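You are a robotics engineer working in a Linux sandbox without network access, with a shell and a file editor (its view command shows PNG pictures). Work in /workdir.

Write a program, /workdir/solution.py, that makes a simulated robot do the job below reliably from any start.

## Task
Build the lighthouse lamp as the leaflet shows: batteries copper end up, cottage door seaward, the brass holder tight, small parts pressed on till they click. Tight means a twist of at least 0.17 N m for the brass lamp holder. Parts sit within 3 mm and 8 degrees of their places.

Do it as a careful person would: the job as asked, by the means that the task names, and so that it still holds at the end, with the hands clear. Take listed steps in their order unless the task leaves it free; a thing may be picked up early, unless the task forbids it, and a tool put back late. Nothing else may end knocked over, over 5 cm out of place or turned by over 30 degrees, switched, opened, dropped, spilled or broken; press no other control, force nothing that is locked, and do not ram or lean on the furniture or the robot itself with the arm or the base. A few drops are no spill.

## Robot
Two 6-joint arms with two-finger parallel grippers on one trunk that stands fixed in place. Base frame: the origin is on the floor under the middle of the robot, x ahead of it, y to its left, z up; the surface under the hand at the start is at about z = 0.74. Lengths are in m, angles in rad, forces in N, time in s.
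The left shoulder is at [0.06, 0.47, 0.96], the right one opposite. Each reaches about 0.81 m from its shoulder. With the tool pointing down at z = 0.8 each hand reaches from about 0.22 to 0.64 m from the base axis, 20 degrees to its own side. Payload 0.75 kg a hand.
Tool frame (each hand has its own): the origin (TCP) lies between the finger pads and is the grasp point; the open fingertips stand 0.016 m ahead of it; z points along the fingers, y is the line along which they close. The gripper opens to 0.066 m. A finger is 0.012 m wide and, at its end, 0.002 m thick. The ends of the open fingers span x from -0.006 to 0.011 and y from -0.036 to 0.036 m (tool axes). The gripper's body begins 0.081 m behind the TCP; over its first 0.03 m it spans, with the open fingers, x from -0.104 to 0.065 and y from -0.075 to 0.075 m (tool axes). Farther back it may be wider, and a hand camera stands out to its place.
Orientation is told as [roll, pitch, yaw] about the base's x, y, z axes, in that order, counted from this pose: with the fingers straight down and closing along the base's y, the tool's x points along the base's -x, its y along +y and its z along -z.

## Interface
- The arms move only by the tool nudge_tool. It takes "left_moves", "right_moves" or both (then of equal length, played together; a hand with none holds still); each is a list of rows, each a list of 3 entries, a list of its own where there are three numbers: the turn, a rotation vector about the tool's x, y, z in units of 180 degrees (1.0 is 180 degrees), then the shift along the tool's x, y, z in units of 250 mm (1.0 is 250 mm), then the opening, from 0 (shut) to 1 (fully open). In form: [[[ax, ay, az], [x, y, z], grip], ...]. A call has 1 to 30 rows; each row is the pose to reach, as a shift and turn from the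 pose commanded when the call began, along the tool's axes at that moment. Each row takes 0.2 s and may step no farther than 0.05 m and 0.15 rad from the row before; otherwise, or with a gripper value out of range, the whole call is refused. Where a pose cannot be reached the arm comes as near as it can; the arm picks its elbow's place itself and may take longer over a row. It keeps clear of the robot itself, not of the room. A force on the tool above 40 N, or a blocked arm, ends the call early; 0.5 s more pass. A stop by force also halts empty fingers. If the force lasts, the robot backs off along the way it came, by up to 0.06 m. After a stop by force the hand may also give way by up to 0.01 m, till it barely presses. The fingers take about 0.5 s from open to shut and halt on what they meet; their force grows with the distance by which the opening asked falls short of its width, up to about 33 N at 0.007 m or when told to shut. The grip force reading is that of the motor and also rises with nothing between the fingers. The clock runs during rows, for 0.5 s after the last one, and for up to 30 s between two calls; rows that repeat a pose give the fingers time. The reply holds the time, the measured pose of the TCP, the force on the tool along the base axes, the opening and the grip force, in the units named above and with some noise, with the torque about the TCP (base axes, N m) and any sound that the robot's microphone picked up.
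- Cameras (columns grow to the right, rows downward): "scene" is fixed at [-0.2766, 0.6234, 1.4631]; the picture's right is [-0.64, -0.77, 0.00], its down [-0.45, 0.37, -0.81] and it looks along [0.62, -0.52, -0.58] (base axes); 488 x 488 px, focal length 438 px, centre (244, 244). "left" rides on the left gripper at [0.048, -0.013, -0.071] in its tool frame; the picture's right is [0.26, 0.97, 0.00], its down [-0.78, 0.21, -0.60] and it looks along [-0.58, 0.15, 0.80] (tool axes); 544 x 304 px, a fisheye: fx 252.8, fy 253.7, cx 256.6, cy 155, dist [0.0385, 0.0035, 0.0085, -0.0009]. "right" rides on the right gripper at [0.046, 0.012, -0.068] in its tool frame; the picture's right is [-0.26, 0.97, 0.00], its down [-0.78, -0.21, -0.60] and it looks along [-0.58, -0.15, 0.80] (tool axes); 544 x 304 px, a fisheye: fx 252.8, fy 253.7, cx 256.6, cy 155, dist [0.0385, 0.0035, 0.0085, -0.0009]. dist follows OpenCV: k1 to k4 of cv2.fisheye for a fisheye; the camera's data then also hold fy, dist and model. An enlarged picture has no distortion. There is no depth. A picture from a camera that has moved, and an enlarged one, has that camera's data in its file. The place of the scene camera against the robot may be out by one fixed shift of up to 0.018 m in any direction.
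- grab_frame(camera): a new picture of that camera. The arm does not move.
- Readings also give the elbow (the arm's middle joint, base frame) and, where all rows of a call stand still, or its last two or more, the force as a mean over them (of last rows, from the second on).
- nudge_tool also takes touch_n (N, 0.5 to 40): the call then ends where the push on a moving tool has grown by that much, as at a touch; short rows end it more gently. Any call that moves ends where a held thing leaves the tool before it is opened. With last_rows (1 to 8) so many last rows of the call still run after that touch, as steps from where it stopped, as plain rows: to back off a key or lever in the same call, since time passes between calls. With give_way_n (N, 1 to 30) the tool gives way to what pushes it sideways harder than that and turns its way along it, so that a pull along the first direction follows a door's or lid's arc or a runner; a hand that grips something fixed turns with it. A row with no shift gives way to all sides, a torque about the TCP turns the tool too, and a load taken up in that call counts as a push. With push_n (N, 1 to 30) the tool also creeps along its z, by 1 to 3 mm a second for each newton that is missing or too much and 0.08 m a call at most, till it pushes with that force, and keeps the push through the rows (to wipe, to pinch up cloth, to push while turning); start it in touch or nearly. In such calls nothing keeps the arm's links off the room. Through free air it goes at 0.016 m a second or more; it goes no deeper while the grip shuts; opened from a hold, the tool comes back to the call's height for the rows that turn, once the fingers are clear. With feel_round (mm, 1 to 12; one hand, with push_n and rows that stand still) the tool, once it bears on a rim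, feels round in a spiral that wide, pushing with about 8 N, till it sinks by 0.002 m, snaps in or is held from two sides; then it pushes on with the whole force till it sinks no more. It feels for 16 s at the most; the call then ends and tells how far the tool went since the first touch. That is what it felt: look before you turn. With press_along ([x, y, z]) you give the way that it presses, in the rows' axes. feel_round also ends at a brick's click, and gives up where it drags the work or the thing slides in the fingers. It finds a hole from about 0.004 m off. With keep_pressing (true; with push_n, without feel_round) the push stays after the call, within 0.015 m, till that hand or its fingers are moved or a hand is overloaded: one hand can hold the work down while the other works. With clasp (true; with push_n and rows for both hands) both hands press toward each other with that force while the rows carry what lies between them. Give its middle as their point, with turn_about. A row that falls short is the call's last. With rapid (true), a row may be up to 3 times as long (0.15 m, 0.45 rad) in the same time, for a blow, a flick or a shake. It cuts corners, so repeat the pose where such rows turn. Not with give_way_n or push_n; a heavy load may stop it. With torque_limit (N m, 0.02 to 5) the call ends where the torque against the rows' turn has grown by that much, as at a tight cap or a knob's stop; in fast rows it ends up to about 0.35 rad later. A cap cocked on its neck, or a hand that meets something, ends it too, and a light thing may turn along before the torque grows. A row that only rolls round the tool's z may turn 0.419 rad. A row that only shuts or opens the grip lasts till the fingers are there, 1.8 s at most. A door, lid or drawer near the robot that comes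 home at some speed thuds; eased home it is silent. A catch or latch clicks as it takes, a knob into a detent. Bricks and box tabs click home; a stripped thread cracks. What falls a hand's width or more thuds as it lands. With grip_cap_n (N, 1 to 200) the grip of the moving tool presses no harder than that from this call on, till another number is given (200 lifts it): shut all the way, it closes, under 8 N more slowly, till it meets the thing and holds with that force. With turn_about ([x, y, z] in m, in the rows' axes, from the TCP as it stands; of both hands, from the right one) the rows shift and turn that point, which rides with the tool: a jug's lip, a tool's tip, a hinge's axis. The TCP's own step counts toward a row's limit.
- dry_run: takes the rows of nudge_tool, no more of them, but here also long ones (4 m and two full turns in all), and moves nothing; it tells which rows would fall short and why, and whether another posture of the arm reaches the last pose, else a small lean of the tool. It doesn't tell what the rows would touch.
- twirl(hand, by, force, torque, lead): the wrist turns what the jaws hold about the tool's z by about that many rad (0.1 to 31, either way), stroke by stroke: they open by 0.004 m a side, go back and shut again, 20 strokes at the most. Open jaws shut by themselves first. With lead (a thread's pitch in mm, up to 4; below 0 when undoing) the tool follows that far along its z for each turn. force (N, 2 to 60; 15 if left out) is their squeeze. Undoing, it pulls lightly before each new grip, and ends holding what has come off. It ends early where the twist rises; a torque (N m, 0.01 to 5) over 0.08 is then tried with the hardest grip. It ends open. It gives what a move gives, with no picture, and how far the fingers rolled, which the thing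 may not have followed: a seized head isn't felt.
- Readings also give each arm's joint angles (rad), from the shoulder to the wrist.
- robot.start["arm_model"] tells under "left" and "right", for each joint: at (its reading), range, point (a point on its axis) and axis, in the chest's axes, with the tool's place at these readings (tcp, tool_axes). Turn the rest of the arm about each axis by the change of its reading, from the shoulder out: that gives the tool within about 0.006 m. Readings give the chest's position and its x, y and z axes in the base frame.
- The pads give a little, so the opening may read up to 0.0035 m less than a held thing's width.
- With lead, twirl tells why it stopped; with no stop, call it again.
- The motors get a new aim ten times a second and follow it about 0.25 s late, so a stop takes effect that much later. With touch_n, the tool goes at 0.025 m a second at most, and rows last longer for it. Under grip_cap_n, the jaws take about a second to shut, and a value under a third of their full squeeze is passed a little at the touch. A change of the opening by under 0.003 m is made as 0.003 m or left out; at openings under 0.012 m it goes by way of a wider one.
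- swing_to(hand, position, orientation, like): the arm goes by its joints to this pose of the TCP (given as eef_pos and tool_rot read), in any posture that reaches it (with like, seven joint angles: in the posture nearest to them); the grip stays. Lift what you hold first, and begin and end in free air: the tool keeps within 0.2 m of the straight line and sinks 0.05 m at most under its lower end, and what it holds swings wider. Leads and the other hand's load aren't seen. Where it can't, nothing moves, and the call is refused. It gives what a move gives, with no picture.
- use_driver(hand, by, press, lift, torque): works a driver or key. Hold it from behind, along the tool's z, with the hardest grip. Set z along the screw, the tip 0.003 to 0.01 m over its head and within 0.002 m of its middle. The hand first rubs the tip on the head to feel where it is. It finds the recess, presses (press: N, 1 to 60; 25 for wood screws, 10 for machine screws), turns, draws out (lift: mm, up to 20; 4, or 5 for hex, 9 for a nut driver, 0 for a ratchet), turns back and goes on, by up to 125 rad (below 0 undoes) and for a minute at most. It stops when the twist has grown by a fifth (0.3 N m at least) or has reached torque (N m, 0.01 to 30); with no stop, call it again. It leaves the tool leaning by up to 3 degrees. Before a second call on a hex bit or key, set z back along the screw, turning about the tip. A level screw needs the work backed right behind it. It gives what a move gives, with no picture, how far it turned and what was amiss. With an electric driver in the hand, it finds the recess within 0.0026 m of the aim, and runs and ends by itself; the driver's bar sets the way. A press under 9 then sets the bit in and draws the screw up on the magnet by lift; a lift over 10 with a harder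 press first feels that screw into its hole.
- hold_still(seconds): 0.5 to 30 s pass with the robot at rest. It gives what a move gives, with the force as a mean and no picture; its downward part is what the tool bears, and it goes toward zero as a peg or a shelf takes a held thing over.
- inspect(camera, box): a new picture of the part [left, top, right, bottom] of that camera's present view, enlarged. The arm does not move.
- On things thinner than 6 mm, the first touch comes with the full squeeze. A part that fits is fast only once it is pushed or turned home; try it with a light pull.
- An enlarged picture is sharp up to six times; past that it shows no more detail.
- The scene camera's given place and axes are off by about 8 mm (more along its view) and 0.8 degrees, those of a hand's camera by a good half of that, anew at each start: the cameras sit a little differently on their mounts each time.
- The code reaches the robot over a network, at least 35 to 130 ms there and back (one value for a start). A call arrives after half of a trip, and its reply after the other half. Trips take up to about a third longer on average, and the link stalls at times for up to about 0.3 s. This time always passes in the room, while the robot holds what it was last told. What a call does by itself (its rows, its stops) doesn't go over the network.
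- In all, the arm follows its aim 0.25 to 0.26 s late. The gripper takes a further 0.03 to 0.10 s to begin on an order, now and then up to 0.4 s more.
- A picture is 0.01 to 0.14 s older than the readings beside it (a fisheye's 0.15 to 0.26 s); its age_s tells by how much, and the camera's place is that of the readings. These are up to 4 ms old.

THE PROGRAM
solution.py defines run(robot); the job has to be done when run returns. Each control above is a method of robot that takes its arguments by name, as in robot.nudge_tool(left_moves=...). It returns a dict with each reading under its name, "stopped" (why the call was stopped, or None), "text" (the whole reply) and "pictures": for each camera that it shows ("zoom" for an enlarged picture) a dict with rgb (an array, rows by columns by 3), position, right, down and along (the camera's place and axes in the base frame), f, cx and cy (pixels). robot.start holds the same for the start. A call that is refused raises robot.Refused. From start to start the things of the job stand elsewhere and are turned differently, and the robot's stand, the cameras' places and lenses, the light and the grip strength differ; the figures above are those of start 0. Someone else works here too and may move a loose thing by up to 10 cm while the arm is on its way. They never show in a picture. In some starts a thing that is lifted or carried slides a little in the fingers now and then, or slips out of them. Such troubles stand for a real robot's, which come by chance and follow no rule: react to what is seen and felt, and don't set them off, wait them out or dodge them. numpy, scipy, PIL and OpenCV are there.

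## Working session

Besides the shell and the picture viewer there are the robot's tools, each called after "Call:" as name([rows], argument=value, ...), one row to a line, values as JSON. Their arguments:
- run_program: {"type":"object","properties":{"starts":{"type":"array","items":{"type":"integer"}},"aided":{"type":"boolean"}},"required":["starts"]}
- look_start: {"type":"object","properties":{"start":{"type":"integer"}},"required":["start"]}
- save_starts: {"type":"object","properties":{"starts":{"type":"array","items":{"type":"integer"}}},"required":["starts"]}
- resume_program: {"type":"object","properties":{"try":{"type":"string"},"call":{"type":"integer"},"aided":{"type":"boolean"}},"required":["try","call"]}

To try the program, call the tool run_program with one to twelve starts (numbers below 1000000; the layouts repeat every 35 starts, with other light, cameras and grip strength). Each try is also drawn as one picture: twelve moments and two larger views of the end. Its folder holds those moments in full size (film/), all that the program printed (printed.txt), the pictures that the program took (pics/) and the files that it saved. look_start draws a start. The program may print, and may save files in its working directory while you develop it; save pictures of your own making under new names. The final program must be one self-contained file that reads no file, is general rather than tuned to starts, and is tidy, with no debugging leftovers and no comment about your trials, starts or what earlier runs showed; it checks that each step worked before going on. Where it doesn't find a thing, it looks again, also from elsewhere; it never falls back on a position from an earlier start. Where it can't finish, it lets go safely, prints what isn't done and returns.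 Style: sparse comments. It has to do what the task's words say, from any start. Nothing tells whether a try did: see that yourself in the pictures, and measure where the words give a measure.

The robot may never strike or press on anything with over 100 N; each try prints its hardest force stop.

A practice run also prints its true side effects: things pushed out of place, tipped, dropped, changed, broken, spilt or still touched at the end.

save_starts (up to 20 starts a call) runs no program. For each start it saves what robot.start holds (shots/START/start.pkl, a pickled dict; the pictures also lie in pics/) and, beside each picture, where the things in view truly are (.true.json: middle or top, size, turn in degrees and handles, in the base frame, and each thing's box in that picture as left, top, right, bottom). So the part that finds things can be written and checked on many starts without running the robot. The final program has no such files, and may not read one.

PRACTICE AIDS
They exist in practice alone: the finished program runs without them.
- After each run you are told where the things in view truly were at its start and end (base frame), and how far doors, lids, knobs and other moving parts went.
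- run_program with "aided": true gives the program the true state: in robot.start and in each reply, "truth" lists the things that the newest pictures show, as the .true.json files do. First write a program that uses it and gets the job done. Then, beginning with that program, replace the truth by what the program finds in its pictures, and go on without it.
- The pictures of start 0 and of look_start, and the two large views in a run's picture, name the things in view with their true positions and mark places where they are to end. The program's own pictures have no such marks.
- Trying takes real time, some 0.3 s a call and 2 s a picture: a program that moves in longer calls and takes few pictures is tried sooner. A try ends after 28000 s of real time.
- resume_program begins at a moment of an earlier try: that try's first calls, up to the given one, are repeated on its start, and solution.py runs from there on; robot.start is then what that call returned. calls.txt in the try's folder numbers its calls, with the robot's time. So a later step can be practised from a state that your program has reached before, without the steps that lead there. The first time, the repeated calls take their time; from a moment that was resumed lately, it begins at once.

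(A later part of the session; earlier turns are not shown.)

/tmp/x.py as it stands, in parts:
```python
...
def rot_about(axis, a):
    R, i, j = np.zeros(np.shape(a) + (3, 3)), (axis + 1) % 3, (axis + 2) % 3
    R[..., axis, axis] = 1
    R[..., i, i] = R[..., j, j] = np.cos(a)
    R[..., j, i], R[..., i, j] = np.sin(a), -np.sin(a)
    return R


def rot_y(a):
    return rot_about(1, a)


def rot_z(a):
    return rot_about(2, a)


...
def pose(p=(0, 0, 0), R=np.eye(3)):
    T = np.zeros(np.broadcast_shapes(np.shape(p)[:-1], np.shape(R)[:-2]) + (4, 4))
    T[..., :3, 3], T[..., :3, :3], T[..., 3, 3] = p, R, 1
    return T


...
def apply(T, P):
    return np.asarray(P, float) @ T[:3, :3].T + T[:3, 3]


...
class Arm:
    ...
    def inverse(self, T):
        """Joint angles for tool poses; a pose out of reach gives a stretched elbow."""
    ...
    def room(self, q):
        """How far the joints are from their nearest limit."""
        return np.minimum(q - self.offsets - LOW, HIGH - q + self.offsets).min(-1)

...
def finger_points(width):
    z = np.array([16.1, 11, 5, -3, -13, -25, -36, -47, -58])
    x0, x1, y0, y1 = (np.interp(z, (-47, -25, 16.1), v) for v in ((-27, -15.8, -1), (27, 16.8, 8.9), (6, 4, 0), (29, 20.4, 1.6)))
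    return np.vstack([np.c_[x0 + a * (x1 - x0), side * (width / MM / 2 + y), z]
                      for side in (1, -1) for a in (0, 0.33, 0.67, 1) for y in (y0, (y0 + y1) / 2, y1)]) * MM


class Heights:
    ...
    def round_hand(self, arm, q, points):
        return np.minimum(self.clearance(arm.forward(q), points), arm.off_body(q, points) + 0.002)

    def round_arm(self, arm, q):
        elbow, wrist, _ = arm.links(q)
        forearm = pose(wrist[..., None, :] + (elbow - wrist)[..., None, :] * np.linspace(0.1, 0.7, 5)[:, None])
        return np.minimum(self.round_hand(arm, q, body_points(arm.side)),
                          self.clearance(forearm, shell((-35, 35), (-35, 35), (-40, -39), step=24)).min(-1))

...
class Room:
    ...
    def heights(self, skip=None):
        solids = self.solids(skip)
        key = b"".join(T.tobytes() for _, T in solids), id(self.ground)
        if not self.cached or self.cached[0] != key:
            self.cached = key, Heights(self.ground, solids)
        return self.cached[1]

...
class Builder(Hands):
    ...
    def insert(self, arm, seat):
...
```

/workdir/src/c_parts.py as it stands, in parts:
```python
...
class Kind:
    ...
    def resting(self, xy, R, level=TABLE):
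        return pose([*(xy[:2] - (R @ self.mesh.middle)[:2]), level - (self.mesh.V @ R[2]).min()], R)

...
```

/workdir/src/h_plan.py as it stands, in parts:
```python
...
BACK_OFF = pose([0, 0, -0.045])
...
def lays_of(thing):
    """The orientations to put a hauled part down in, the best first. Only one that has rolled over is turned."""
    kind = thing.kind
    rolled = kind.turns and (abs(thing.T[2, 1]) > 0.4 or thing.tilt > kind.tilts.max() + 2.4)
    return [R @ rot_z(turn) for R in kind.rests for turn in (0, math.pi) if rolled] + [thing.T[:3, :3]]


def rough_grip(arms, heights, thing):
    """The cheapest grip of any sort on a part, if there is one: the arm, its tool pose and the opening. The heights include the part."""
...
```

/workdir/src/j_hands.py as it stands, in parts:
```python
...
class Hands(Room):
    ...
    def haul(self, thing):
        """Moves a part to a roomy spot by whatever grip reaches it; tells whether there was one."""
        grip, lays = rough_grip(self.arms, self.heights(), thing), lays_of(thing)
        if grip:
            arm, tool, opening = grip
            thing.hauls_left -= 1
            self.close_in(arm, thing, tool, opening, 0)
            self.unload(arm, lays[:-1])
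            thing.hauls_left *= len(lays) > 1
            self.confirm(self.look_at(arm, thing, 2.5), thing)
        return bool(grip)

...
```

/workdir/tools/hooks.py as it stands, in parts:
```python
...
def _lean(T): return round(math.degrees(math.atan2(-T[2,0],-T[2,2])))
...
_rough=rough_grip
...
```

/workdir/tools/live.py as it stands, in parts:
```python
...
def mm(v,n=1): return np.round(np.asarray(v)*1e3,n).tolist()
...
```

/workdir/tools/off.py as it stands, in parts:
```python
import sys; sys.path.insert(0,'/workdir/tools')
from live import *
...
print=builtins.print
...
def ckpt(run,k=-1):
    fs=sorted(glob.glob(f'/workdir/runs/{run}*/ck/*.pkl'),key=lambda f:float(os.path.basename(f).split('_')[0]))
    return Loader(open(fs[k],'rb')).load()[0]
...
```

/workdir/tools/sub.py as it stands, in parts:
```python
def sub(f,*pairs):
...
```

```bash
cd /workdir && cp -r src src_046 && cat tools/hooks.py | grep -n "rough\|haul" ; cat tools/live.py | grep -n "rough\|haul"; cat tools/sub.py | head -30; sed -n 40,75p src/a_geo.py
```

```text
8:_rough=rough_grip
9:def rough_grip(arms,heights,thing):
10:    t=time.time(); r=_rough(arms,heights,thing)
39:            for k,v in dict(hauls_left=5,misses=0,examined=False,eye=None,lay=t.T,fast=False).items(): t.__dict__.setdefault(k,v)
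def sub(f,*pairs):
    f='/workdir/src/'+f if '/' not in f else f; s=open(f).read()
    for a,b in zip(pairs[::2],pairs[1::2]):
        if isinstance(a,tuple):
            i=s.index(a[0]); j=s.index(a[1],i+1) if a[1] else len(s); s=s[:i]+b+s[j:]
        else:
            assert s.count(a)==1,(f,a,s.count(a)); s=s.replace(a,b)
    open(f,'w').write(s)
    return Rotation.from_matrix(R).as_rotvec()


def rot_about(axis, a):
    R, i, j = np.zeros(np.shape(a) + (3, 3)), (axis + 1) % 3, (axis + 2) % 3
    R[..., axis, axis] = 1
    R[..., i, i] = R[..., j, j] = np.cos(a)
    R[..., j, i], R[..., i, j] = np.sin(a), -np.sin(a)
    return R


def rot_y(a):
    return rot_about(1, a)


def rot_z(a):
    return rot_about(2, a)


def angle(a, b):
    return math.acos(np.clip(unit(a) @ unit(b), -1, 1))


def pose(p=(0, 0, 0), R=np.eye(3)):
    T = np.zeros(np.broadcast_shapes(np.shape(p)[:-1], np.shape(R)[:-2]) + (4, 4))
    T[..., :3, 3], T[..., :3, :3], T[..., 3, 3] = p, R, 1
    return T


def spin(a):
    return pose(R=rot_z(a))


def inv(T):
    R = np.swapaxes(T[..., :3, :3], -1, -2)
    return pose(-(R @ T[..., :3, 3:])[..., 0], R)
```

```bash
cd /workdir && cat >> src/h_plan.py <<'E'
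def tight_grip(arms, heights, thing):
    """As rough_grip, for a round part at the very limit of reach. The roomiest of many random grips are refined by small changes."""
    kind, chance, opening, options = thing.kind, np.random.default_rng(0), min(thing.kind.width + 0.014, OPEN), []
    low, high = np.array([[-4, -1.1, -0.35, -0.004, 0.0095], [4, 1.1, 0.35, 0.004, 0.0145]])
    for arm in () if kind.turns else arms:
        tries = chance.uniform(low, high, (8000, 5))
        for spread in 0.08 * 0.8 ** np.arange(12):
            turn, pitch, roll, along, depth = tries.T
            R = rot_z(turn) @ rot_y(pitch) @ rot_about(0, roll) @ DOWN_TOOL
            tools = pose(apply(thing.T, kind.grip + np.outer(along, UP)), R) @ pose(-np.outer(depth, UP) - (0.004, 0, 0))
            q = arm.inverse(tools)
            margins = np.min([heights.round_hand(arm, q, finger_points(opening)), heights.round_arm(arm, q) - 0.003,
                              0.1 * arm.room(q), 0.03 * (0.35 - np.abs(R[:, :, 1] @ thing.T[:3, 2]))], 0)
            tries = np.repeat(tries[np.argsort(-margins)[:40]], 20, 0)
            tries = np.clip(tries + chance.normal(size=tries.shape) * spread * (2, 2, 1, 0.02, 0.01), low, high)
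        options.append((margins.max(), arm, tools[margins.argmax()], opening))
    best = max(options, key=lambda option: option[0], default=[-1])
    return best[1:] if best[0] > -0.0005 else None


E
python3 - <<'E'
import sys; sys.path.insert(0,'/workdir/tools')
from sub import sub
sub('j_hands.py',"        grip, lays = rough_grip(self.arms, self.heights(), thing), lays_of(thing)\n","        grip = rough_grip(self.arms, self.heights(), thing) or tight_grip(self.arms, self.heights(), thing)\n        lays = lays_of(thing)\n")
E
sed -n 1,20p tools/hooks.py; tail -c 1700 src/h_plan.py | head -12
cat > exp/reach3d.py <<'E'
import sys; sys.path.insert(0,'/workdir/tools')
from off import *
job=ckpt('046_start3',0)
th=[t for t in job.loose if t.kind.name=='bulb'][0]
def show(r,th):
    if not r: return None
    arm,t,op=r; q=arm.inverse(t); H=job.heights()
    return arm.hand,'lean',round(math.degrees(math.acos(-t[2,2]))),'dir',round(math.degrees(math.atan2(t[1,2],t[0,2]))),'close',(t[:3,1]@th.T[:3,:3]).round(2).tolist(),'grip in tool',mm(apply(inv(t)@th.T,th.kind.grip)),'f',round(float(H.round_hand(arm,q,finger_points(op)))*1e3,1),'b',round(float(H.round_arm(arm,q))*1e3,1),'room',arm.room(q).round(3),arm.room(arm.inverse(t@BACK_OFF)).round(3)
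t=time.time(); print(show(tight_grip(job.arms,job.heights(),th),th),time.time()-t)
job.loose=[th]
for yaw in (0,90):
    print('yaw',yaw)
    for x in (0.65,0.635,0.62,0.605):
        row=''
        for y in np.arange(0.1,-0.101,-0.025):
            th.T=th.kind.resting(np.array([x,y]),rot_z(math.radians(yaw))@rot_y(math.pi/2))
            if live._rough(job.arms,job.heights(),th): row+=' ok '; continue
            row+=' t  ' if tight_grip(job.arms,job.heights(),th) else ' -- '
        print(x,row,flush=True)
E
timeout 560 python3 exp/reach3d.py
```

```text
def _dev(A,B,R=np.eye(3)):
    g=gap(A,B); return f"{mm(R.T@g[:3])} {np.degrees(R.T@g[3:]).round(1).tolist()}"
def _lean(T): return round(math.degrees(math.atan2(-T[2,0],-T[2,2])))
_plan=plan
def plan(arms,heights,thing,*a,**k):
    t=time.time(); r=_plan(arms,heights,thing,*a,**k)
    log('PLAN',thing.kind.name,mm(thing.middle,0),round(math.degrees(thing.tilt)),*(('NONE',) if r is None else (r[0].hand,'lean',_lean(r[1]),'halt',None if r[2] is None else (mm(r[2].T[:2,3],0),round(math.degrees(angle(r[2].T[:3,2],UP)))))),f'{time.time()-t:.1f}s'); return r
_rough=rough_grip
def rough_grip(arms,heights,thing):
    t=time.time(); r=_rough(arms,heights,thing)
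    log('HAUL',thing.kind.name,mm(thing.middle,0),round(math.degrees(thing.tilt)),r and (r[0].hand,'lean',_lean(r[1]),'closing',(r[1][:3,1]@thing.T[:3,:3]).round(2),'at',mm(apply(inv(thing.T)@r[1],[.004,0,.0161]),0),r[2]),f'{time.time()-t:.1f}s'); return r
Arm.force=property(lambda s:np.array(s.reply.get(s.hand + "_mean force", s.reply[s.hand + "_force"])))
watch(Hands,'unload',before=lambda s,a,*x:log('  UNLOAD',a.held.kind.name,'w',mm(a.width)))
def _refit(r,pre,s,v,th): log('  refit',th.kind.name,round(th.quality,2),_dev(r,pre),'up',r[2,:3].round(2))
watch(Hands,'confirm',_refit,lambda s,v,th:(keep(v,'refit '+th.kind.name,[(th.mesh,th.T)]),th.T)[1])
import collections
FITS=collections.deque(maxlen=14)
watch(Fit,'__init__',lambda r,pre,f,*a,**k:FITS.append(f))
def _hold(v,pre,s,a):
    f=next((f for f in FITS if f.T is a.held.T),FITS[-1]); log('  hold',round(f.score,2),f.count,'w',mm(a.width),_dev(a.hold@pose(a.held.kind.grip),pre@pose(a.held.kind.grip)),'at',mm(apply(a.hold,a.held.kind.grip)),'lean',_lean(v.tool)); keep(v,'hold '+a.held.kind.name,[(a.held.mesh,f.T)],prior=v.tool@pre,base=s.base)
 + 40 * opening
            options.append((costs.min(), arm, tools[wide][costs.argmin()], opening))
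        tools, extra = tools[~wide], extra[~wide]
    best = min(options, key=lambda option: option[0], default=[np.inf])
    return best[1:] if np.isfinite(best[0]) else None


def tight_grip(arms, heights, thing):
    """As rough_grip, for a round part at the very limit of reach. The roomiest of many random grips are refined by small changes."""
    kind, chance, opening, options = thing.kind, np.random.default_rng(0), min(thing.kind.width + 0.014, OPEN), []
    low, high = np.array([[-4, -1.1, -0.35, -0.004, 0.0095], [4, 1.1, 0.35, 0.004, 0.0145]])
    for arm in () if kind.turns else arms:
('right', 'lean', 35, 'dir', 35, 'close', [0.19, -0.95, 0.24], 'grip in tool', [5.4, 0.4, 15.3], 'f', 0.9, 'b', 3.9, 'room', np.float64(0.01), np.float64(0.226)) 2.1078219413757324
yaw 0
0.65  ok  ok  t   --  --  --  t   ok  ok 
0.635  ok  ok  t   --  --  --  ok  ok  ok 
0.62  ok  ok  t   t   --  t   ok  ok  ok 
0.605  t   t   t   t   t   t   ok  ok  ok 
yaw 90
0.65  ok  ok  t   --  --  --  t   ok  ok 
0.635  ok  ok  t   --  --  --  ok  ok  ok 
0.62  ok  ok  t   t   --  t   ok  ok  ok 
0.605  ok  t   --  --  --  --  ok  ok  ok 
```

```bash
cd /workdir && cat >> tools/hooks.py <<'E'
_tight=tight_grip
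def tight_grip(arms,heights,thing):
    t=time.time(); r=_tight(arms,heights,thing)
    log('TIGHT',thing.kind.name,mm(thing.middle,0),round(math.degrees(thing.tilt)),r and (r[0].hand,'lean',_lean(r[1]),'closing',(r[1][:3,1]@thing.T[:3,:3]).round(2),'at',mm(apply(inv(thing.T)@r[1],[.004,0,.0161]),0),r[2]),f'{time.time()-t:.1f}s'); return r
E
python3 tools/build.py /tmp/check.py; cat solution.py; cat tools/both.py; cat tools/slip.txt tools/dropstarts.txt; for r in runs/046_*; do echo $r $(grep -h TWIST $r/log.txt | tail -2 | cut -c1-120); done; df -h /workdir | tail -1; du -sh runs
```

```text
2002 lines, longest 157
import os
_n=os.getcwd().split('start')[-1]
exec(open('/workdir/tools/'+('drop' if _n in open('/workdir/tools/dropstarts.txt').read().split() else 'main')+'.py').read())
import os
_n=os.getcwd().split('start')[-1]
exec(open('/workdir/tools/'+('drop' if _n in open('/workdir/tools/dropstarts.txt').read().split() else 'main')+'.py').read())
0

runs/046_start0 659 TWIST [0.14 3.14] w 22.1 33.0 [] 665 TWIST [0.28 0.3 ] w 22.1 32.7 []
runs/046_start1 687 TWIST [0.18 3.14] w 22.1 29.8 [] 693 TWIST [0.38 0.3 ] w 22.3 29.8 []
runs/046_start2 694 TWIST [0.06 2.09] w 21.9 32.9 [] 705 TWIST [0.27 0.78] w 22.1 32.8 []
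runs/046_start29 687 TWIST [0.06 3.14] w 22.1 32.9 [] 706 TWIST [0.31 3.14] w 22.1 33.4 []
runs/046_start3 705 TWIST [0.08 1.92] w 22.0 28.1 [] 725 TWIST [0.32 1.08] w 22.2 27.3 []
runs/046_start4 692 TWIST [0.07 3.14] w 22.1 33.1 [] 701 TWIST [0.29 0.48] w 22.1 33.1 []
runs/046_start7 705 TWIST [0.07 3.14] w 22.1 30.7 [] 715 TWIST [0.27 0.48] w 22.1 31.2 []
runs/046_start8 693 TWIST [0.12 2.44] w 22.3 32.8 [] 701 TWIST [0.26 0.3 ] w 22.9 33.4 []
runs/046_start9 697 TWIST [0.05 3.14] w 22.1 27.8 [] 715 TWIST [0.23 3.14] w 22.1 27.8 []
/dev/vda        252G   13G   69G  16% /
12G	runs
```

Call:
run_program(starts=[38,40,41,45,46,47,48,49,50])

```text
start 38: the program ran to its end; ended at 1431 s after 838 calls; force stops 0; side effects: none; picture: runs/047_start38/film.png
truly, at the start (base frame, m): tower ring middle [0.581, 0.473, 0.754], turned 10.0 degrees; tower ring middle [0.342, 0.079, 0.754], turned 121.0 degrees; tower ring middle [0.618, 0.22, 0.754], turned -27.0 degrees; tower ring middle [0.669, 0.423, 0.754], turned -165.0 degrees; tower ring middle [0.327, 0.304, 0.754], turned -72.0 degrees; night light battery middle [0.748, -0.244, 0.765], turned -48.0 degrees; night light battery middle [0.637, -0.063, 0.765], turned 180.0 degrees; night light battery middle [0.759, -0.337, 0.765], turned -140.0 degrees; lighthouse gallery middle [0.424, 0.389, 0.749], turned -14.0 degrees; lantern glass middle [0.542, 0.249, 0.767], turned 94.0 degrees; lantern dome middle [0.407, 0.196, 0.759], turned -126.0 degrees; toy cottage middle [0.342, -0.311, 0.769], turned 30.0 degrees; cottage roof middle [0.501, -0.396, 0.758], turned -49.0 degrees; brass lamp holder middle [0.576, 0.377, 0.751], turned 170.0 degrees; night light bulb middle [0.604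, -0.005, 0.748], turned 6.0 degrees; brass finial middle [0.349, -0.009, 0.747], turned -147.0 degrees
truly, at the end (base frame, m): tower ring middle [0.526, 0.06, 0.782], turned -12.0 degrees; tower ring middle [0.526, 0.061, 0.804], turned 15.0 degrees; tower ring middle [0.526, 0.061, 0.826], turned -112.0 degrees; tower ring middle [0.526, 0.062, 0.848], turned 158.0 degrees; tower ring middle [0.527, 0.061, 0.87], turned 39.0 degrees; lighthouse gallery middle [0.527, 0.06, 0.887], turned 69.0 degrees; lantern glass middle [0.526, 0.061, 0.917], turned 164.0 degrees; lantern dome middle [0.526, 0.062, 0.956], turned -14.0 degrees; toy cottage middle [0.537, -0.041, 0.791], turned -87.0 degrees; cottage roof middle [0.537, -0.041, 0.832], turned -87.0 degrees; brass lamp holder middle [0.527, 0.06, 0.901], turned -149.0 degrees; brass finial middle [0.526, 0.062, 0.977], turned -167.0 degrees; toy buoy middle [0.465, 0.012, 0.777], turned -127.0 degrees; chimney pot middle [0.537, -0.041, 0.853], turned -89.0 degrees; toy boat middle [0.471, -0.049, 0.773], turned 93.0 degrees

start 40: the program ran to its end; ended at 1614 s after 922 calls; force stops 0; side effects: none; picture: runs/047_start40/film.png
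truly, at the start (base frame, m): tower ring middle [0.578, 0.216, 0.754], turned -131.0 degrees; tower ring middle [0.378, 0.156, 0.754], turned -157.0 degrees; tower ring middle [0.583, 0.453, 0.754], turned 66.0 degrees; tower ring middle [0.587, 0.07, 0.754], turned 157.0 degrees; tower ring middle [0.41, 0.391, 0.754], turned -137.0 degrees; night light battery middle [0.609, -0.176, 0.765], turned 6.0 degrees; night light battery middle [0.624, -0.037, 0.765], turned -112.0 degrees; night light battery middle [0.491, -0.137, 0.765], turned 5.0 degrees; lighthouse gallery middle [0.419, 0.28, 0.749], turned -107.0 degrees; lantern glass middle [0.577, 0.358, 0.767], turned 84.0 degrees; lantern dome middle [0.279, 0.259, 0.759], turned -160.0 degrees; toy cottage middle [0.312, -0.139, 0.769], turned 87.0 degrees; cottage roof middle [0.534, -0.438, 0.758], turned 163.0 degrees; brass lamp holder middle [0.356, -0.051, 0.751], turned 97.0 degrees; night light bulb middle [0.578, -0.062, 0.748], turned 15.0 degrees; brass finial middle [0.25, 0.052, 0.747], turned 131.0 degrees
truly, at the end (base frame, m): tower ring middle [0.479, 0.063, 0.782], turned 91.0 degrees; tower ring middle [0.479, 0.064, 0.804], turned 35.0 degrees; tower ring middle [0.479, 0.064, 0.826], turned 58.0 degrees; tower ring middle [0.479, 0.065, 0.848], turned 146.0 degrees; tower ring middle [0.48, 0.064, 0.87], turned -22.0 degrees; night light battery middle [0.491, -0.015, 0.787], turned -40.0 degrees; lighthouse gallery middle [0.48, 0.065, 0.887], turned 117.0 degrees; lantern glass middle [0.48, 0.064, 0.917], turned 138.0 degrees; lantern dome middle [0.48, 0.064, 0.956], turned -48.0 degrees; toy cottage middle [0.493, -0.037, 0.791], turned -86.0 degrees; cottage roof middle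 [0.492, -0.037, 0.832], turned -86.0 degrees; brass lamp holder middle [0.48, 0.063, 0.901], turned 76.0 degrees; night light bulb middle [0.48, 0.063, 0.919], turned -108.0 degrees; brass finial middle [0.48, 0.064, 0.977], turned 172.0 degrees; toy buoy middle [0.419, 0.015, 0.777], turned 102.0 degrees; chimney pot middle [0.492, -0.037, 0.853], turned -165.0 degrees

start 41: the program ran to its end; ended at 1175 s after 719 calls; force stops 1, the hardest at 474 N; side effects: light buoy on the floor; picture: runs/047_start41/film.png
truly, at the start (base frame, m): tower ring middle [0.387, 0.423, 0.754], turned 23.0 degrees; tower ring middle [0.291, 0.408, 0.754], turned 27.0 degrees; tower ring middle [0.528, 0.435, 0.754], turned 154.0 degrees; tower ring middle [0.543, 0.269, 0.754], turned -1.0 degrees; tower ring middle [0.463, 0.613, 0.754], turned 34.0 degrees; night light battery middle [0.578, -0.215, 0.765], turned -84.0 degrees; night light battery middle [0.564, 0.047, 0.765], turned 84.0 degrees; night light battery middle [0.307, -0.088, 0.765], turned -109.0 degrees; lighthouse gallery middle [0.25, 0.312, 0.749], turned 8.0 degrees; lantern glass middle [0.26, 0.509, 0.767], turned 39.0 degrees; lantern dome middle [0.409, 0.515, 0.759], turned 142.0 degrees; toy cottage middle [0.254, 0.113, 0.769], turned -131.0 degrees; cottage roof middle [0.457, -0.362, 0.758], turned 123.0 degrees; brass lamp holder middle [0.559, 0.157, 0.751], turned 112.0 degrees; night light bulb middle [0.333, -0.148, 0.748], turned 92.0 degrees; brass finial middle [0.378, 0.281, 0.747], turned 174.0 degrees
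truly, at the end (base frame, m): tower ring middle [0.387, 0.423, 0.754], turned 23.0 degrees; tower ring middle [0.291, 0.408, 0.754], turned 27.0 degrees; tower ring middle [0.528, 0.435, 0.754], turned 154.0 degrees; tower ring middle [0.543, 0.269, 0.754], turned -1.0 degrees; tower ring middle [0.463, 0.613, 0.754], turned 34.0 degrees; night light battery middle [0.433, 0.032, 0.787], turned -46.0 degrees; night light battery middle [0.433, 0.077, 0.787], turned 150.0 degrees; night light battery middle [0.433, 0.055, 0.787], turned -126.0 degrees; lighthouse gallery middle [0.25, 0.312, 0.749], turned 8.0 degrees; lantern glass middle [0.26, 0.509, 0.767], turned 39.0 degrees; lantern dome middle [0.409, 0.515, 0.759], turned 142.0 degrees; toy cottage middle [0.254, 0.113, 0.769], turned -131.0 degrees; cottage roof middle [0.457, -0.362, 0.758], turned 123.0 degrees; brass lamp holder middle [0.559, 0.157, 0.751], turned 112.0 degrees; night light bulb middle [0.333, -0.148, 0.748], turned 92.0 degrees; brass finial middle [0.378, 0.281, 0.747], turned 174.0 degrees

start 45: the program ran to its end; ended at 1473 s after 812 calls; force stops 0; side effects: none; picture: runs/047_start45/film.png
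truly, at the start (base frame, m): tower ring middle [0.32, 0.129, 0.754], turned 31.0 degrees; tower ring middle [0.34, 0.393, 0.754], turned 1.0 degrees; tower ring middle [0.604, 0.224, 0.754], turned 53.0 degrees; tower ring middle [0.356, 0.221, 0.754], turned -149.0 degrees; tower ring middle [0.26, 0.221, 0.754], turned -56.0 degrees; night light battery middle [0.423, -0.217, 0.765], turned -63.0 degrees; night light battery middle [0.404, -0.348, 0.765], turned 163.0 degrees; night light battery middle [0.567, -0.404, 0.765], turned -171.0 degrees; lighthouse gallery middle [0.539, -0.047, 0.749], turned 138.0 degrees; lantern glass middle [0.312, 0.321, 0.767], turned -104.0 degrees; lantern dome middle [0.405, 0.32, 0.759], turned -10.0 degrees; toy cottage middle [0.292, -0.251, 0.769], turned -82.0 degrees; cottage roof middle [0.254, -0.4, 0.758], turned 87.0 degrees; brass lamp holder middle [0.229, -0.043, 0.751], turned -81.0 degrees; night light bulb middle [0.481, -0.47, 0.748], turned 140.0 degrees; brass finial middle [0.442, 0.229, 0.747], turned -23.0 degrees
truly, at the end (base frame, m): tower ring middle [0.432, 0.006, 0.782], turned 92.0 degrees; tower ring middle [0.433, 0.006, 0.804], turned -4.0 degrees; tower ring middle [0.433, 0.005, 0.826], turned -58.0 degrees; tower ring middle [0.433, 0.005, 0.848], turned -40.0 degrees; tower ring middle [0.432, 0.005, 0.87], turned 63.0 degrees; night light battery middle [0.436, -0.074, 0.787], turned -159.0 degrees; night light battery middle [0.435, -0.096, 0.787], turned -59.0 degrees; night light battery middle [0.435, -0.118, 0.787], turned 129.0 degrees; lighthouse gallery middle [0.432, 0.005, 0.887], turned -174.0 degrees; lantern glass middle [0.431, 0.006, 0.917], turned 137.0 degrees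; lantern dome middle [0.431, 0.006, 0.956], turned 74.0 degrees; toy cottage middle [0.435, -0.096, 0.791], turned -91.0 degrees; cottage roof middle [0.435, -0.097, 0.832], turned -91.0 degrees; brass lamp holder middle [0.432, 0.006, 0.901], turned 123.0 degrees; night light bulb middle [0.432, 0.006, 0.919], turned -71.0 degrees; brass finial middle [0.431, 0.006, 0.977], turned 79.0 degrees

start 46: the program ran to its end; ended at 1454 s after 820 calls; force stops 0; side effects: none; picture: runs/047_start46/film.png
truly, at the start (base frame, m): tower ring middle [0.544, 0.111, 0.754], turned -47.0 degrees; tower ring middle [0.264, 0.314, 0.754], turned -96.0 degrees; tower ring middle [0.455, 0.468, 0.754], turned -137.0 degrees; tower ring middle [0.323, 0.151, 0.754], turned -72.0 degrees; tower ring middle [0.298, 0.443, 0.754], turned -63.0 degrees; night light battery middle [0.335, -0.308, 0.765], turned 177.0 degrees; night light battery middle [0.599, -0.154, 0.765], turned -139.0 degrees; night light battery middle [0.253, -0.191, 0.765], turned 101.0 degrees; lighthouse gallery middle [0.24, 0.013, 0.749], turned 129.0 degrees; lantern glass middle [0.51, 0.231, 0.767], turned 7.0 degrees; lantern dome middle [0.243, 0.121, 0.759], turned -34.0 degrees; toy cottage middle [0.403, -0.19, 0.769], turned -118.0 degrees; cottage roof middle [0.618, -0.386, 0.758], turned -121.0 degrees; brass lamp holder middle [0.362, 0.495, 0.751], turned 51.0 degrees; night light bulb middle [0.52, -0.075, 0.748], turned 13.0 degrees; brass finial middle [0.345, 0.258, 0.747], turned -25.0 degrees
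truly, at the end (base frame, m): tower ring middle [0.426, 0.06, 0.782], turned -118.0 degrees; tower ring middle [0.425, 0.06, 0.804], turned -62.0 degrees; tower ring middle [0.425, 0.061, 0.826], turned 34.0 degrees; tower ring middle [0.425, 0.062, 0.848], turned 149.0 degrees; tower ring middle [0.425, 0.061, 0.87], turned 116.0 degrees; night light battery middle [0.436, -0.065, 0.787], turned -55.0 degrees; night light battery middle [0.435, -0.043, 0.787], turned 33.0 degrees; lighthouse gallery middle [0.426, 0.06, 0.887], turned -123.0 degrees; lantern glass middle [0.425, 0.06, 0.917], turned -119.0 degrees; lantern dome middle [0.424, 0.061, 0.956], turned 90.0 degrees; toy cottage middle [0.436, -0.042, 0.791], turned -88.0 degrees; cottage roof middle [0.435, -0.042, 0.832], turned -88.0 degrees; brass lamp holder middle [0.426, 0.059, 0.901], turned -144.0 degrees; night light bulb middle [0.426, 0.059, 0.919], turned -85.0 degrees; brass finial middle [0.424, 0.061, 0.977], turned 89.0 degrees; toy buoy middle [0.364, 0.013, 0.777], turned 156.0 degrees

start 47: the program ran to its end; ended at 1483 s after 832 calls; force stops 0; side effects: none; picture: runs/047_start47/film.png
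truly, at the start (base frame, m): tower ring middle [0.488, 0.326, 0.754], turned -64.0 degrees; tower ring middle [0.255, 0.191, 0.754], turned 150.0 degrees; tower ring middle [0.58, 0.505, 0.754], turned -77.0 degrees; tower ring middle [0.487, 0.411, 0.754], turned -75.0 degrees; tower ring middle [0.387, 0.375, 0.754], turned -2.0 degrees; night light battery middle [0.422, -0.182, 0.765], turned -53.0 degrees; night light battery middle [0.688, -0.208, 0.765], turned -50.0 degrees; night light battery middle [0.449, -0.027, 0.765], turned 102.0 degrees; lighthouse gallery middle [0.407, 0.456, 0.749], turned 107.0 degrees; lantern glass middle [0.27, 0.345, 0.767], turned 92.0 degrees; lantern dome middle [0.328, 0.653, 0.759], turned 179.0 degrees; toy cottage middle [0.26, 0.053, 0.769], turned -110.0 degrees; cottage roof middle [0.314, -0.151, 0.758], turned 116.0 degrees; brass lamp holder middle [0.321, 0.494, 0.751], turned 156.0 degrees; night light bulb middle [0.6, -0.214, 0.748], turned 68.0 degrees; brass finial middle [0.499, 0.009, 0.747], turned 68.0 degrees
truly, at the end (base frame, m): tower ring middle [0.432, 0.207, 0.782], turned -38.0 degrees; tower ring middle [0.431, 0.206, 0.804], turned 147.0 degrees; tower ring middle [0.431, 0.206, 0.826], turned -111.0 degrees; tower ring middle [0.431, 0.205, 0.848], turned -135.0 degrees; tower ring middle [0.43, 0.205, 0.87], turned 13.0 degrees; night light battery middle [0.435, 0.126, 0.787], turned -155.0 degrees; lighthouse gallery middle [0.431, 0.205, 0.887], turned -126.0 degrees; lantern glass middle [0.43, 0.206, 0.917], turned -77.0 degrees; lantern dome middle [0.431, 0.205, 0.956], turned -14.0 degrees; toy cottage middle [0.435, 0.104, 0.791], turned -91.0 degrees; cottage roof middle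 [0.434, 0.103, 0.832], turned -91.0 degrees; brass lamp holder middle [0.431, 0.207, 0.901], turned 41.0 degrees; night light bulb middle [0.431, 0.207, 0.919], turned -126.0 degrees; brass finial middle [0.431, 0.205, 0.977], turned -141.0 degrees; toy buoy middle [0.366, 0.164, 0.777], turned -88.0 degrees; chimney pot middle [0.434, 0.103, 0.853], turned 177.0 degrees

start 48: the program ran to its end; ended at 1508 s after 863 calls; force stops 0; side effects: none; picture: runs/047_start48/film.png
truly, at the start (base frame, m): tower ring middle [0.404, 0.264, 0.754], turned -40.0 degrees; tower ring middle [0.341, 0.064, 0.754], turned -38.0 degrees; tower ring middle [0.242, 0.193, 0.754], turned -129.0 degrees; tower ring middle [0.32, 0.198, 0.754], turned -171.0 degrees; tower ring middle [0.232, 0.069, 0.754], turned 50.0 degrees; night light battery middle [0.368, -0.398, 0.765], turned 145.0 degrees; night light battery middle [0.441, -0.492, 0.765], turned 161.0 degrees; night light battery middle [0.549, -0.199, 0.765], turned -161.0 degrees; lighthouse gallery middle [0.535, 0.117, 0.749], turned 59.0 degrees; lantern glass middle [0.433, 0.134, 0.767], turned 133.0 degrees; lantern dome middle [0.27, 0.394, 0.759], turned -106.0 degrees; toy cottage middle [0.401, -0.305, 0.769], turned -14.0 degrees; cottage roof middle [0.241, -0.28, 0.758], turned 154.0 degrees; brass lamp holder middle [0.225, 0.263, 0.751], turned 2.0 degrees; night light bulb middle [0.274, -0.163, 0.748], turned 16.0 degrees; brass finial middle [0.304, -0.03, 0.747], turned -50.0 degrees
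truly, at the end (base frame, m): tower ring middle [0.426, -0.043, 0.782], turned -12.0 degrees; tower ring middle [0.427, -0.043, 0.804], turned -102.0 degrees; tower ring middle [0.428, -0.043, 0.826], turned -70.0 degrees; tower ring middle [0.428, -0.042, 0.848], turned -67.0 degrees; tower ring middle [0.428, -0.042, 0.87], turned -170.0 degrees; night light battery middle [0.432, -0.122, 0.787], turned -99.0 degrees; lighthouse gallery middle [0.427, -0.042, 0.887], turned 87.0 degrees; lantern glass middle [0.427, -0.041, 0.917], turned 40.0 degrees; lantern dome middle [0.427, -0.041, 0.956], turned -14.0 degrees; toy cottage middle [0.432, -0.144, 0.791], turned -90.0 degrees; cottage roof middle [0.433, -0.144, 0.832], turned 90.0 degrees; brass lamp holder middle [0.426, -0.042, 0.901], turned 123.0 degrees; brass finial middle [0.427, -0.041, 0.977], turned 164.0 degrees; toy buoy middle [0.362, -0.087, 0.777], turned 164.0 degrees; chimney pot middle [0.433, -0.144, 0.853], turned -82.0 degrees; toy boat middle [0.365, -0.149, 0.773], turned 89.0 degrees

start 49: the program ran to its end; ended at 1491 s after 823 calls; force stops 0; side effects: none; picture: runs/047_start49/film.png
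truly, at the start (base frame, m): tower ring middle [0.37, 0.175, 0.754], turned -90.0 degrees; tower ring middle [0.249, -0.107, 0.754], turned -15.0 degrees; tower ring middle [0.214, 0.144, 0.754], turned -61.0 degrees; tower ring middle [0.54, 0.043, 0.754], turned -96.0 degrees; tower ring middle [0.523, 0.295, 0.754], turned 109.0 degrees; night light battery middle [0.393, -0.368, 0.765], turned 124.0 degrees; night light battery middle [0.266, -0.289, 0.765], turned 141.0 degrees; night light battery middle [0.61, -0.198, 0.765], turned 120.0 degrees; lighthouse gallery middle [0.547, 0.378, 0.749], turned -76.0 degrees; lantern glass middle [0.247, 0.301, 0.767], turned 80.0 degrees; lantern dome middle [0.338, 0.343, 0.759], turned 94.0 degrees; toy cottage middle [0.38, -0.182, 0.769], turned -59.0 degrees; cottage roof middle [0.697, -0.317, 0.758], turned 71.0 degrees; brass lamp holder middle [0.583, 0.245, 0.751], turned -24.0 degrees; night light bulb middle [0.481, -0.39, 0.748], turned -6.0 degrees; toy buoy middle [0.284, 0.221, 0.748], turned 177.0 degrees
truly, at the end (base frame, m): tower ring middle [0.43, 0.059, 0.782], turned -66.0 degrees; tower ring middle [0.43, 0.06, 0.804], turned 180.0 degrees; tower ring middle [0.429, 0.061, 0.826], turned 138.0 degrees; tower ring middle [0.429, 0.061, 0.848], turned -35.0 degrees; tower ring middle [0.429, 0.061, 0.87], turned -16.0 degrees; lighthouse gallery middle [0.429, 0.06, 0.887], turned 165.0 degrees; lantern glass middle [0.429, 0.06, 0.917], turned -153.0 degrees; lantern dome middle [0.429, 0.06, 0.956], turned -155.0 degrees; toy cottage middle [0.436, -0.043, 0.791], turned -89.0 degrees; cottage roof middle [0.437, -0.043, 0.832], turned 91.0 degrees; brass lamp holder middle [0.43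, 0.059, 0.901], turned -27.0 degrees; night light bulb middle [0.43, 0.059, 0.919], turned -79.0 degrees; brass finial middle [0.429, 0.06, 0.977], turned 68.0 degrees; toy buoy middle [0.366, 0.014, 0.777], turned -139.0 degrees; chimney pot middle [0.437, -0.043, 0.853], turned -87.0 degrees; toy boat middle [0.37, -0.048, 0.773], turned 90.0 degrees

start 50: the program ran to its end; ended at 1523 s after 840 calls; force stops 0; side effects: none; picture: runs/047_start50/film.png
truly, at the start (base frame, m): tower ring middle [0.444, 0.36, 0.754], turned -1.0 degrees; tower ring middle [0.237, 0.065, 0.754], turned 87.0 degrees; tower ring middle [0.303, 0.292, 0.754], turned -6.0 degrees; tower ring middle [0.217, 0.307, 0.754], turned -81.0 degrees; tower ring middle [0.491, 0.159, 0.754], turned 155.0 degrees; night light battery middle [0.269, -0.181, 0.765], turned -94.0 degrees; night light battery middle [0.382, -0.244, 0.765], turned 177.0 degrees; night light battery middle [0.488, 0.087, 0.765], turned 66.0 degrees; lighthouse gallery middle [0.326, 0.492, 0.749], turned -177.0 degrees; lantern glass middle [0.45, 0.522, 0.767], turned 174.0 degrees; lantern dome middle [0.22, 0.164, 0.759], turned 171.0 degrees; toy cottage middle [0.625, -0.221, 0.769], turned 173.0 degrees; cottage roof middle [0.294, -0.417, 0.758], turned 145.0 degrees; brass lamp holder middle [0.433, 0.275, 0.751], turned -77.0 degrees; night light bulb middle [0.495, -0.326, 0.748], turned -53.0 degrees; brass finial middle [0.257, -0.022, 0.747], turned 44.0 degrees
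truly, at the end (base frame, m): tower ring middle [0.375, 0.109, 0.782], turned 1.0 degrees; tower ring middle [0.374, 0.109, 0.804], turned 45.0 degrees; tower ring middle [0.374, 0.109, 0.826], turned -174.0 degrees; tower ring middle [0.374, 0.109, 0.848], turned -64.0 degrees; tower ring middle [0.374, 0.11, 0.87], turned 115.0 degrees; night light battery middle [0.385, 0.007, 0.787], turned -159.0 degrees; night light battery middle [0.385, -0.015, 0.787], turned -70.0 degrees; night light battery middle [0.383, 0.03, 0.787], turned 53.0 degrees; lighthouse gallery middle [0.375, 0.11, 0.887], turned 167.0 degrees; lantern glass middle [0.374, 0.11, 0.917], turned 4.0 degrees; lantern dome middle [0.374, 0.11, 0.956], turned -108.0 degrees; toy cottage middle [0.384, 0.007, 0.791], turned -88.0 degrees; cottage roof middle [0.383, 0.007, 0.832], turned 92.0 degrees; brass lamp holder middle [0.375, 0.109, 0.901], turned -54.0 degrees; night light bulb middle [0.375, 0.109, 0.919], turned -78.0 degrees; brass finial middle [0.374, 0.11, 0.977], turned 56.0 degrees
```

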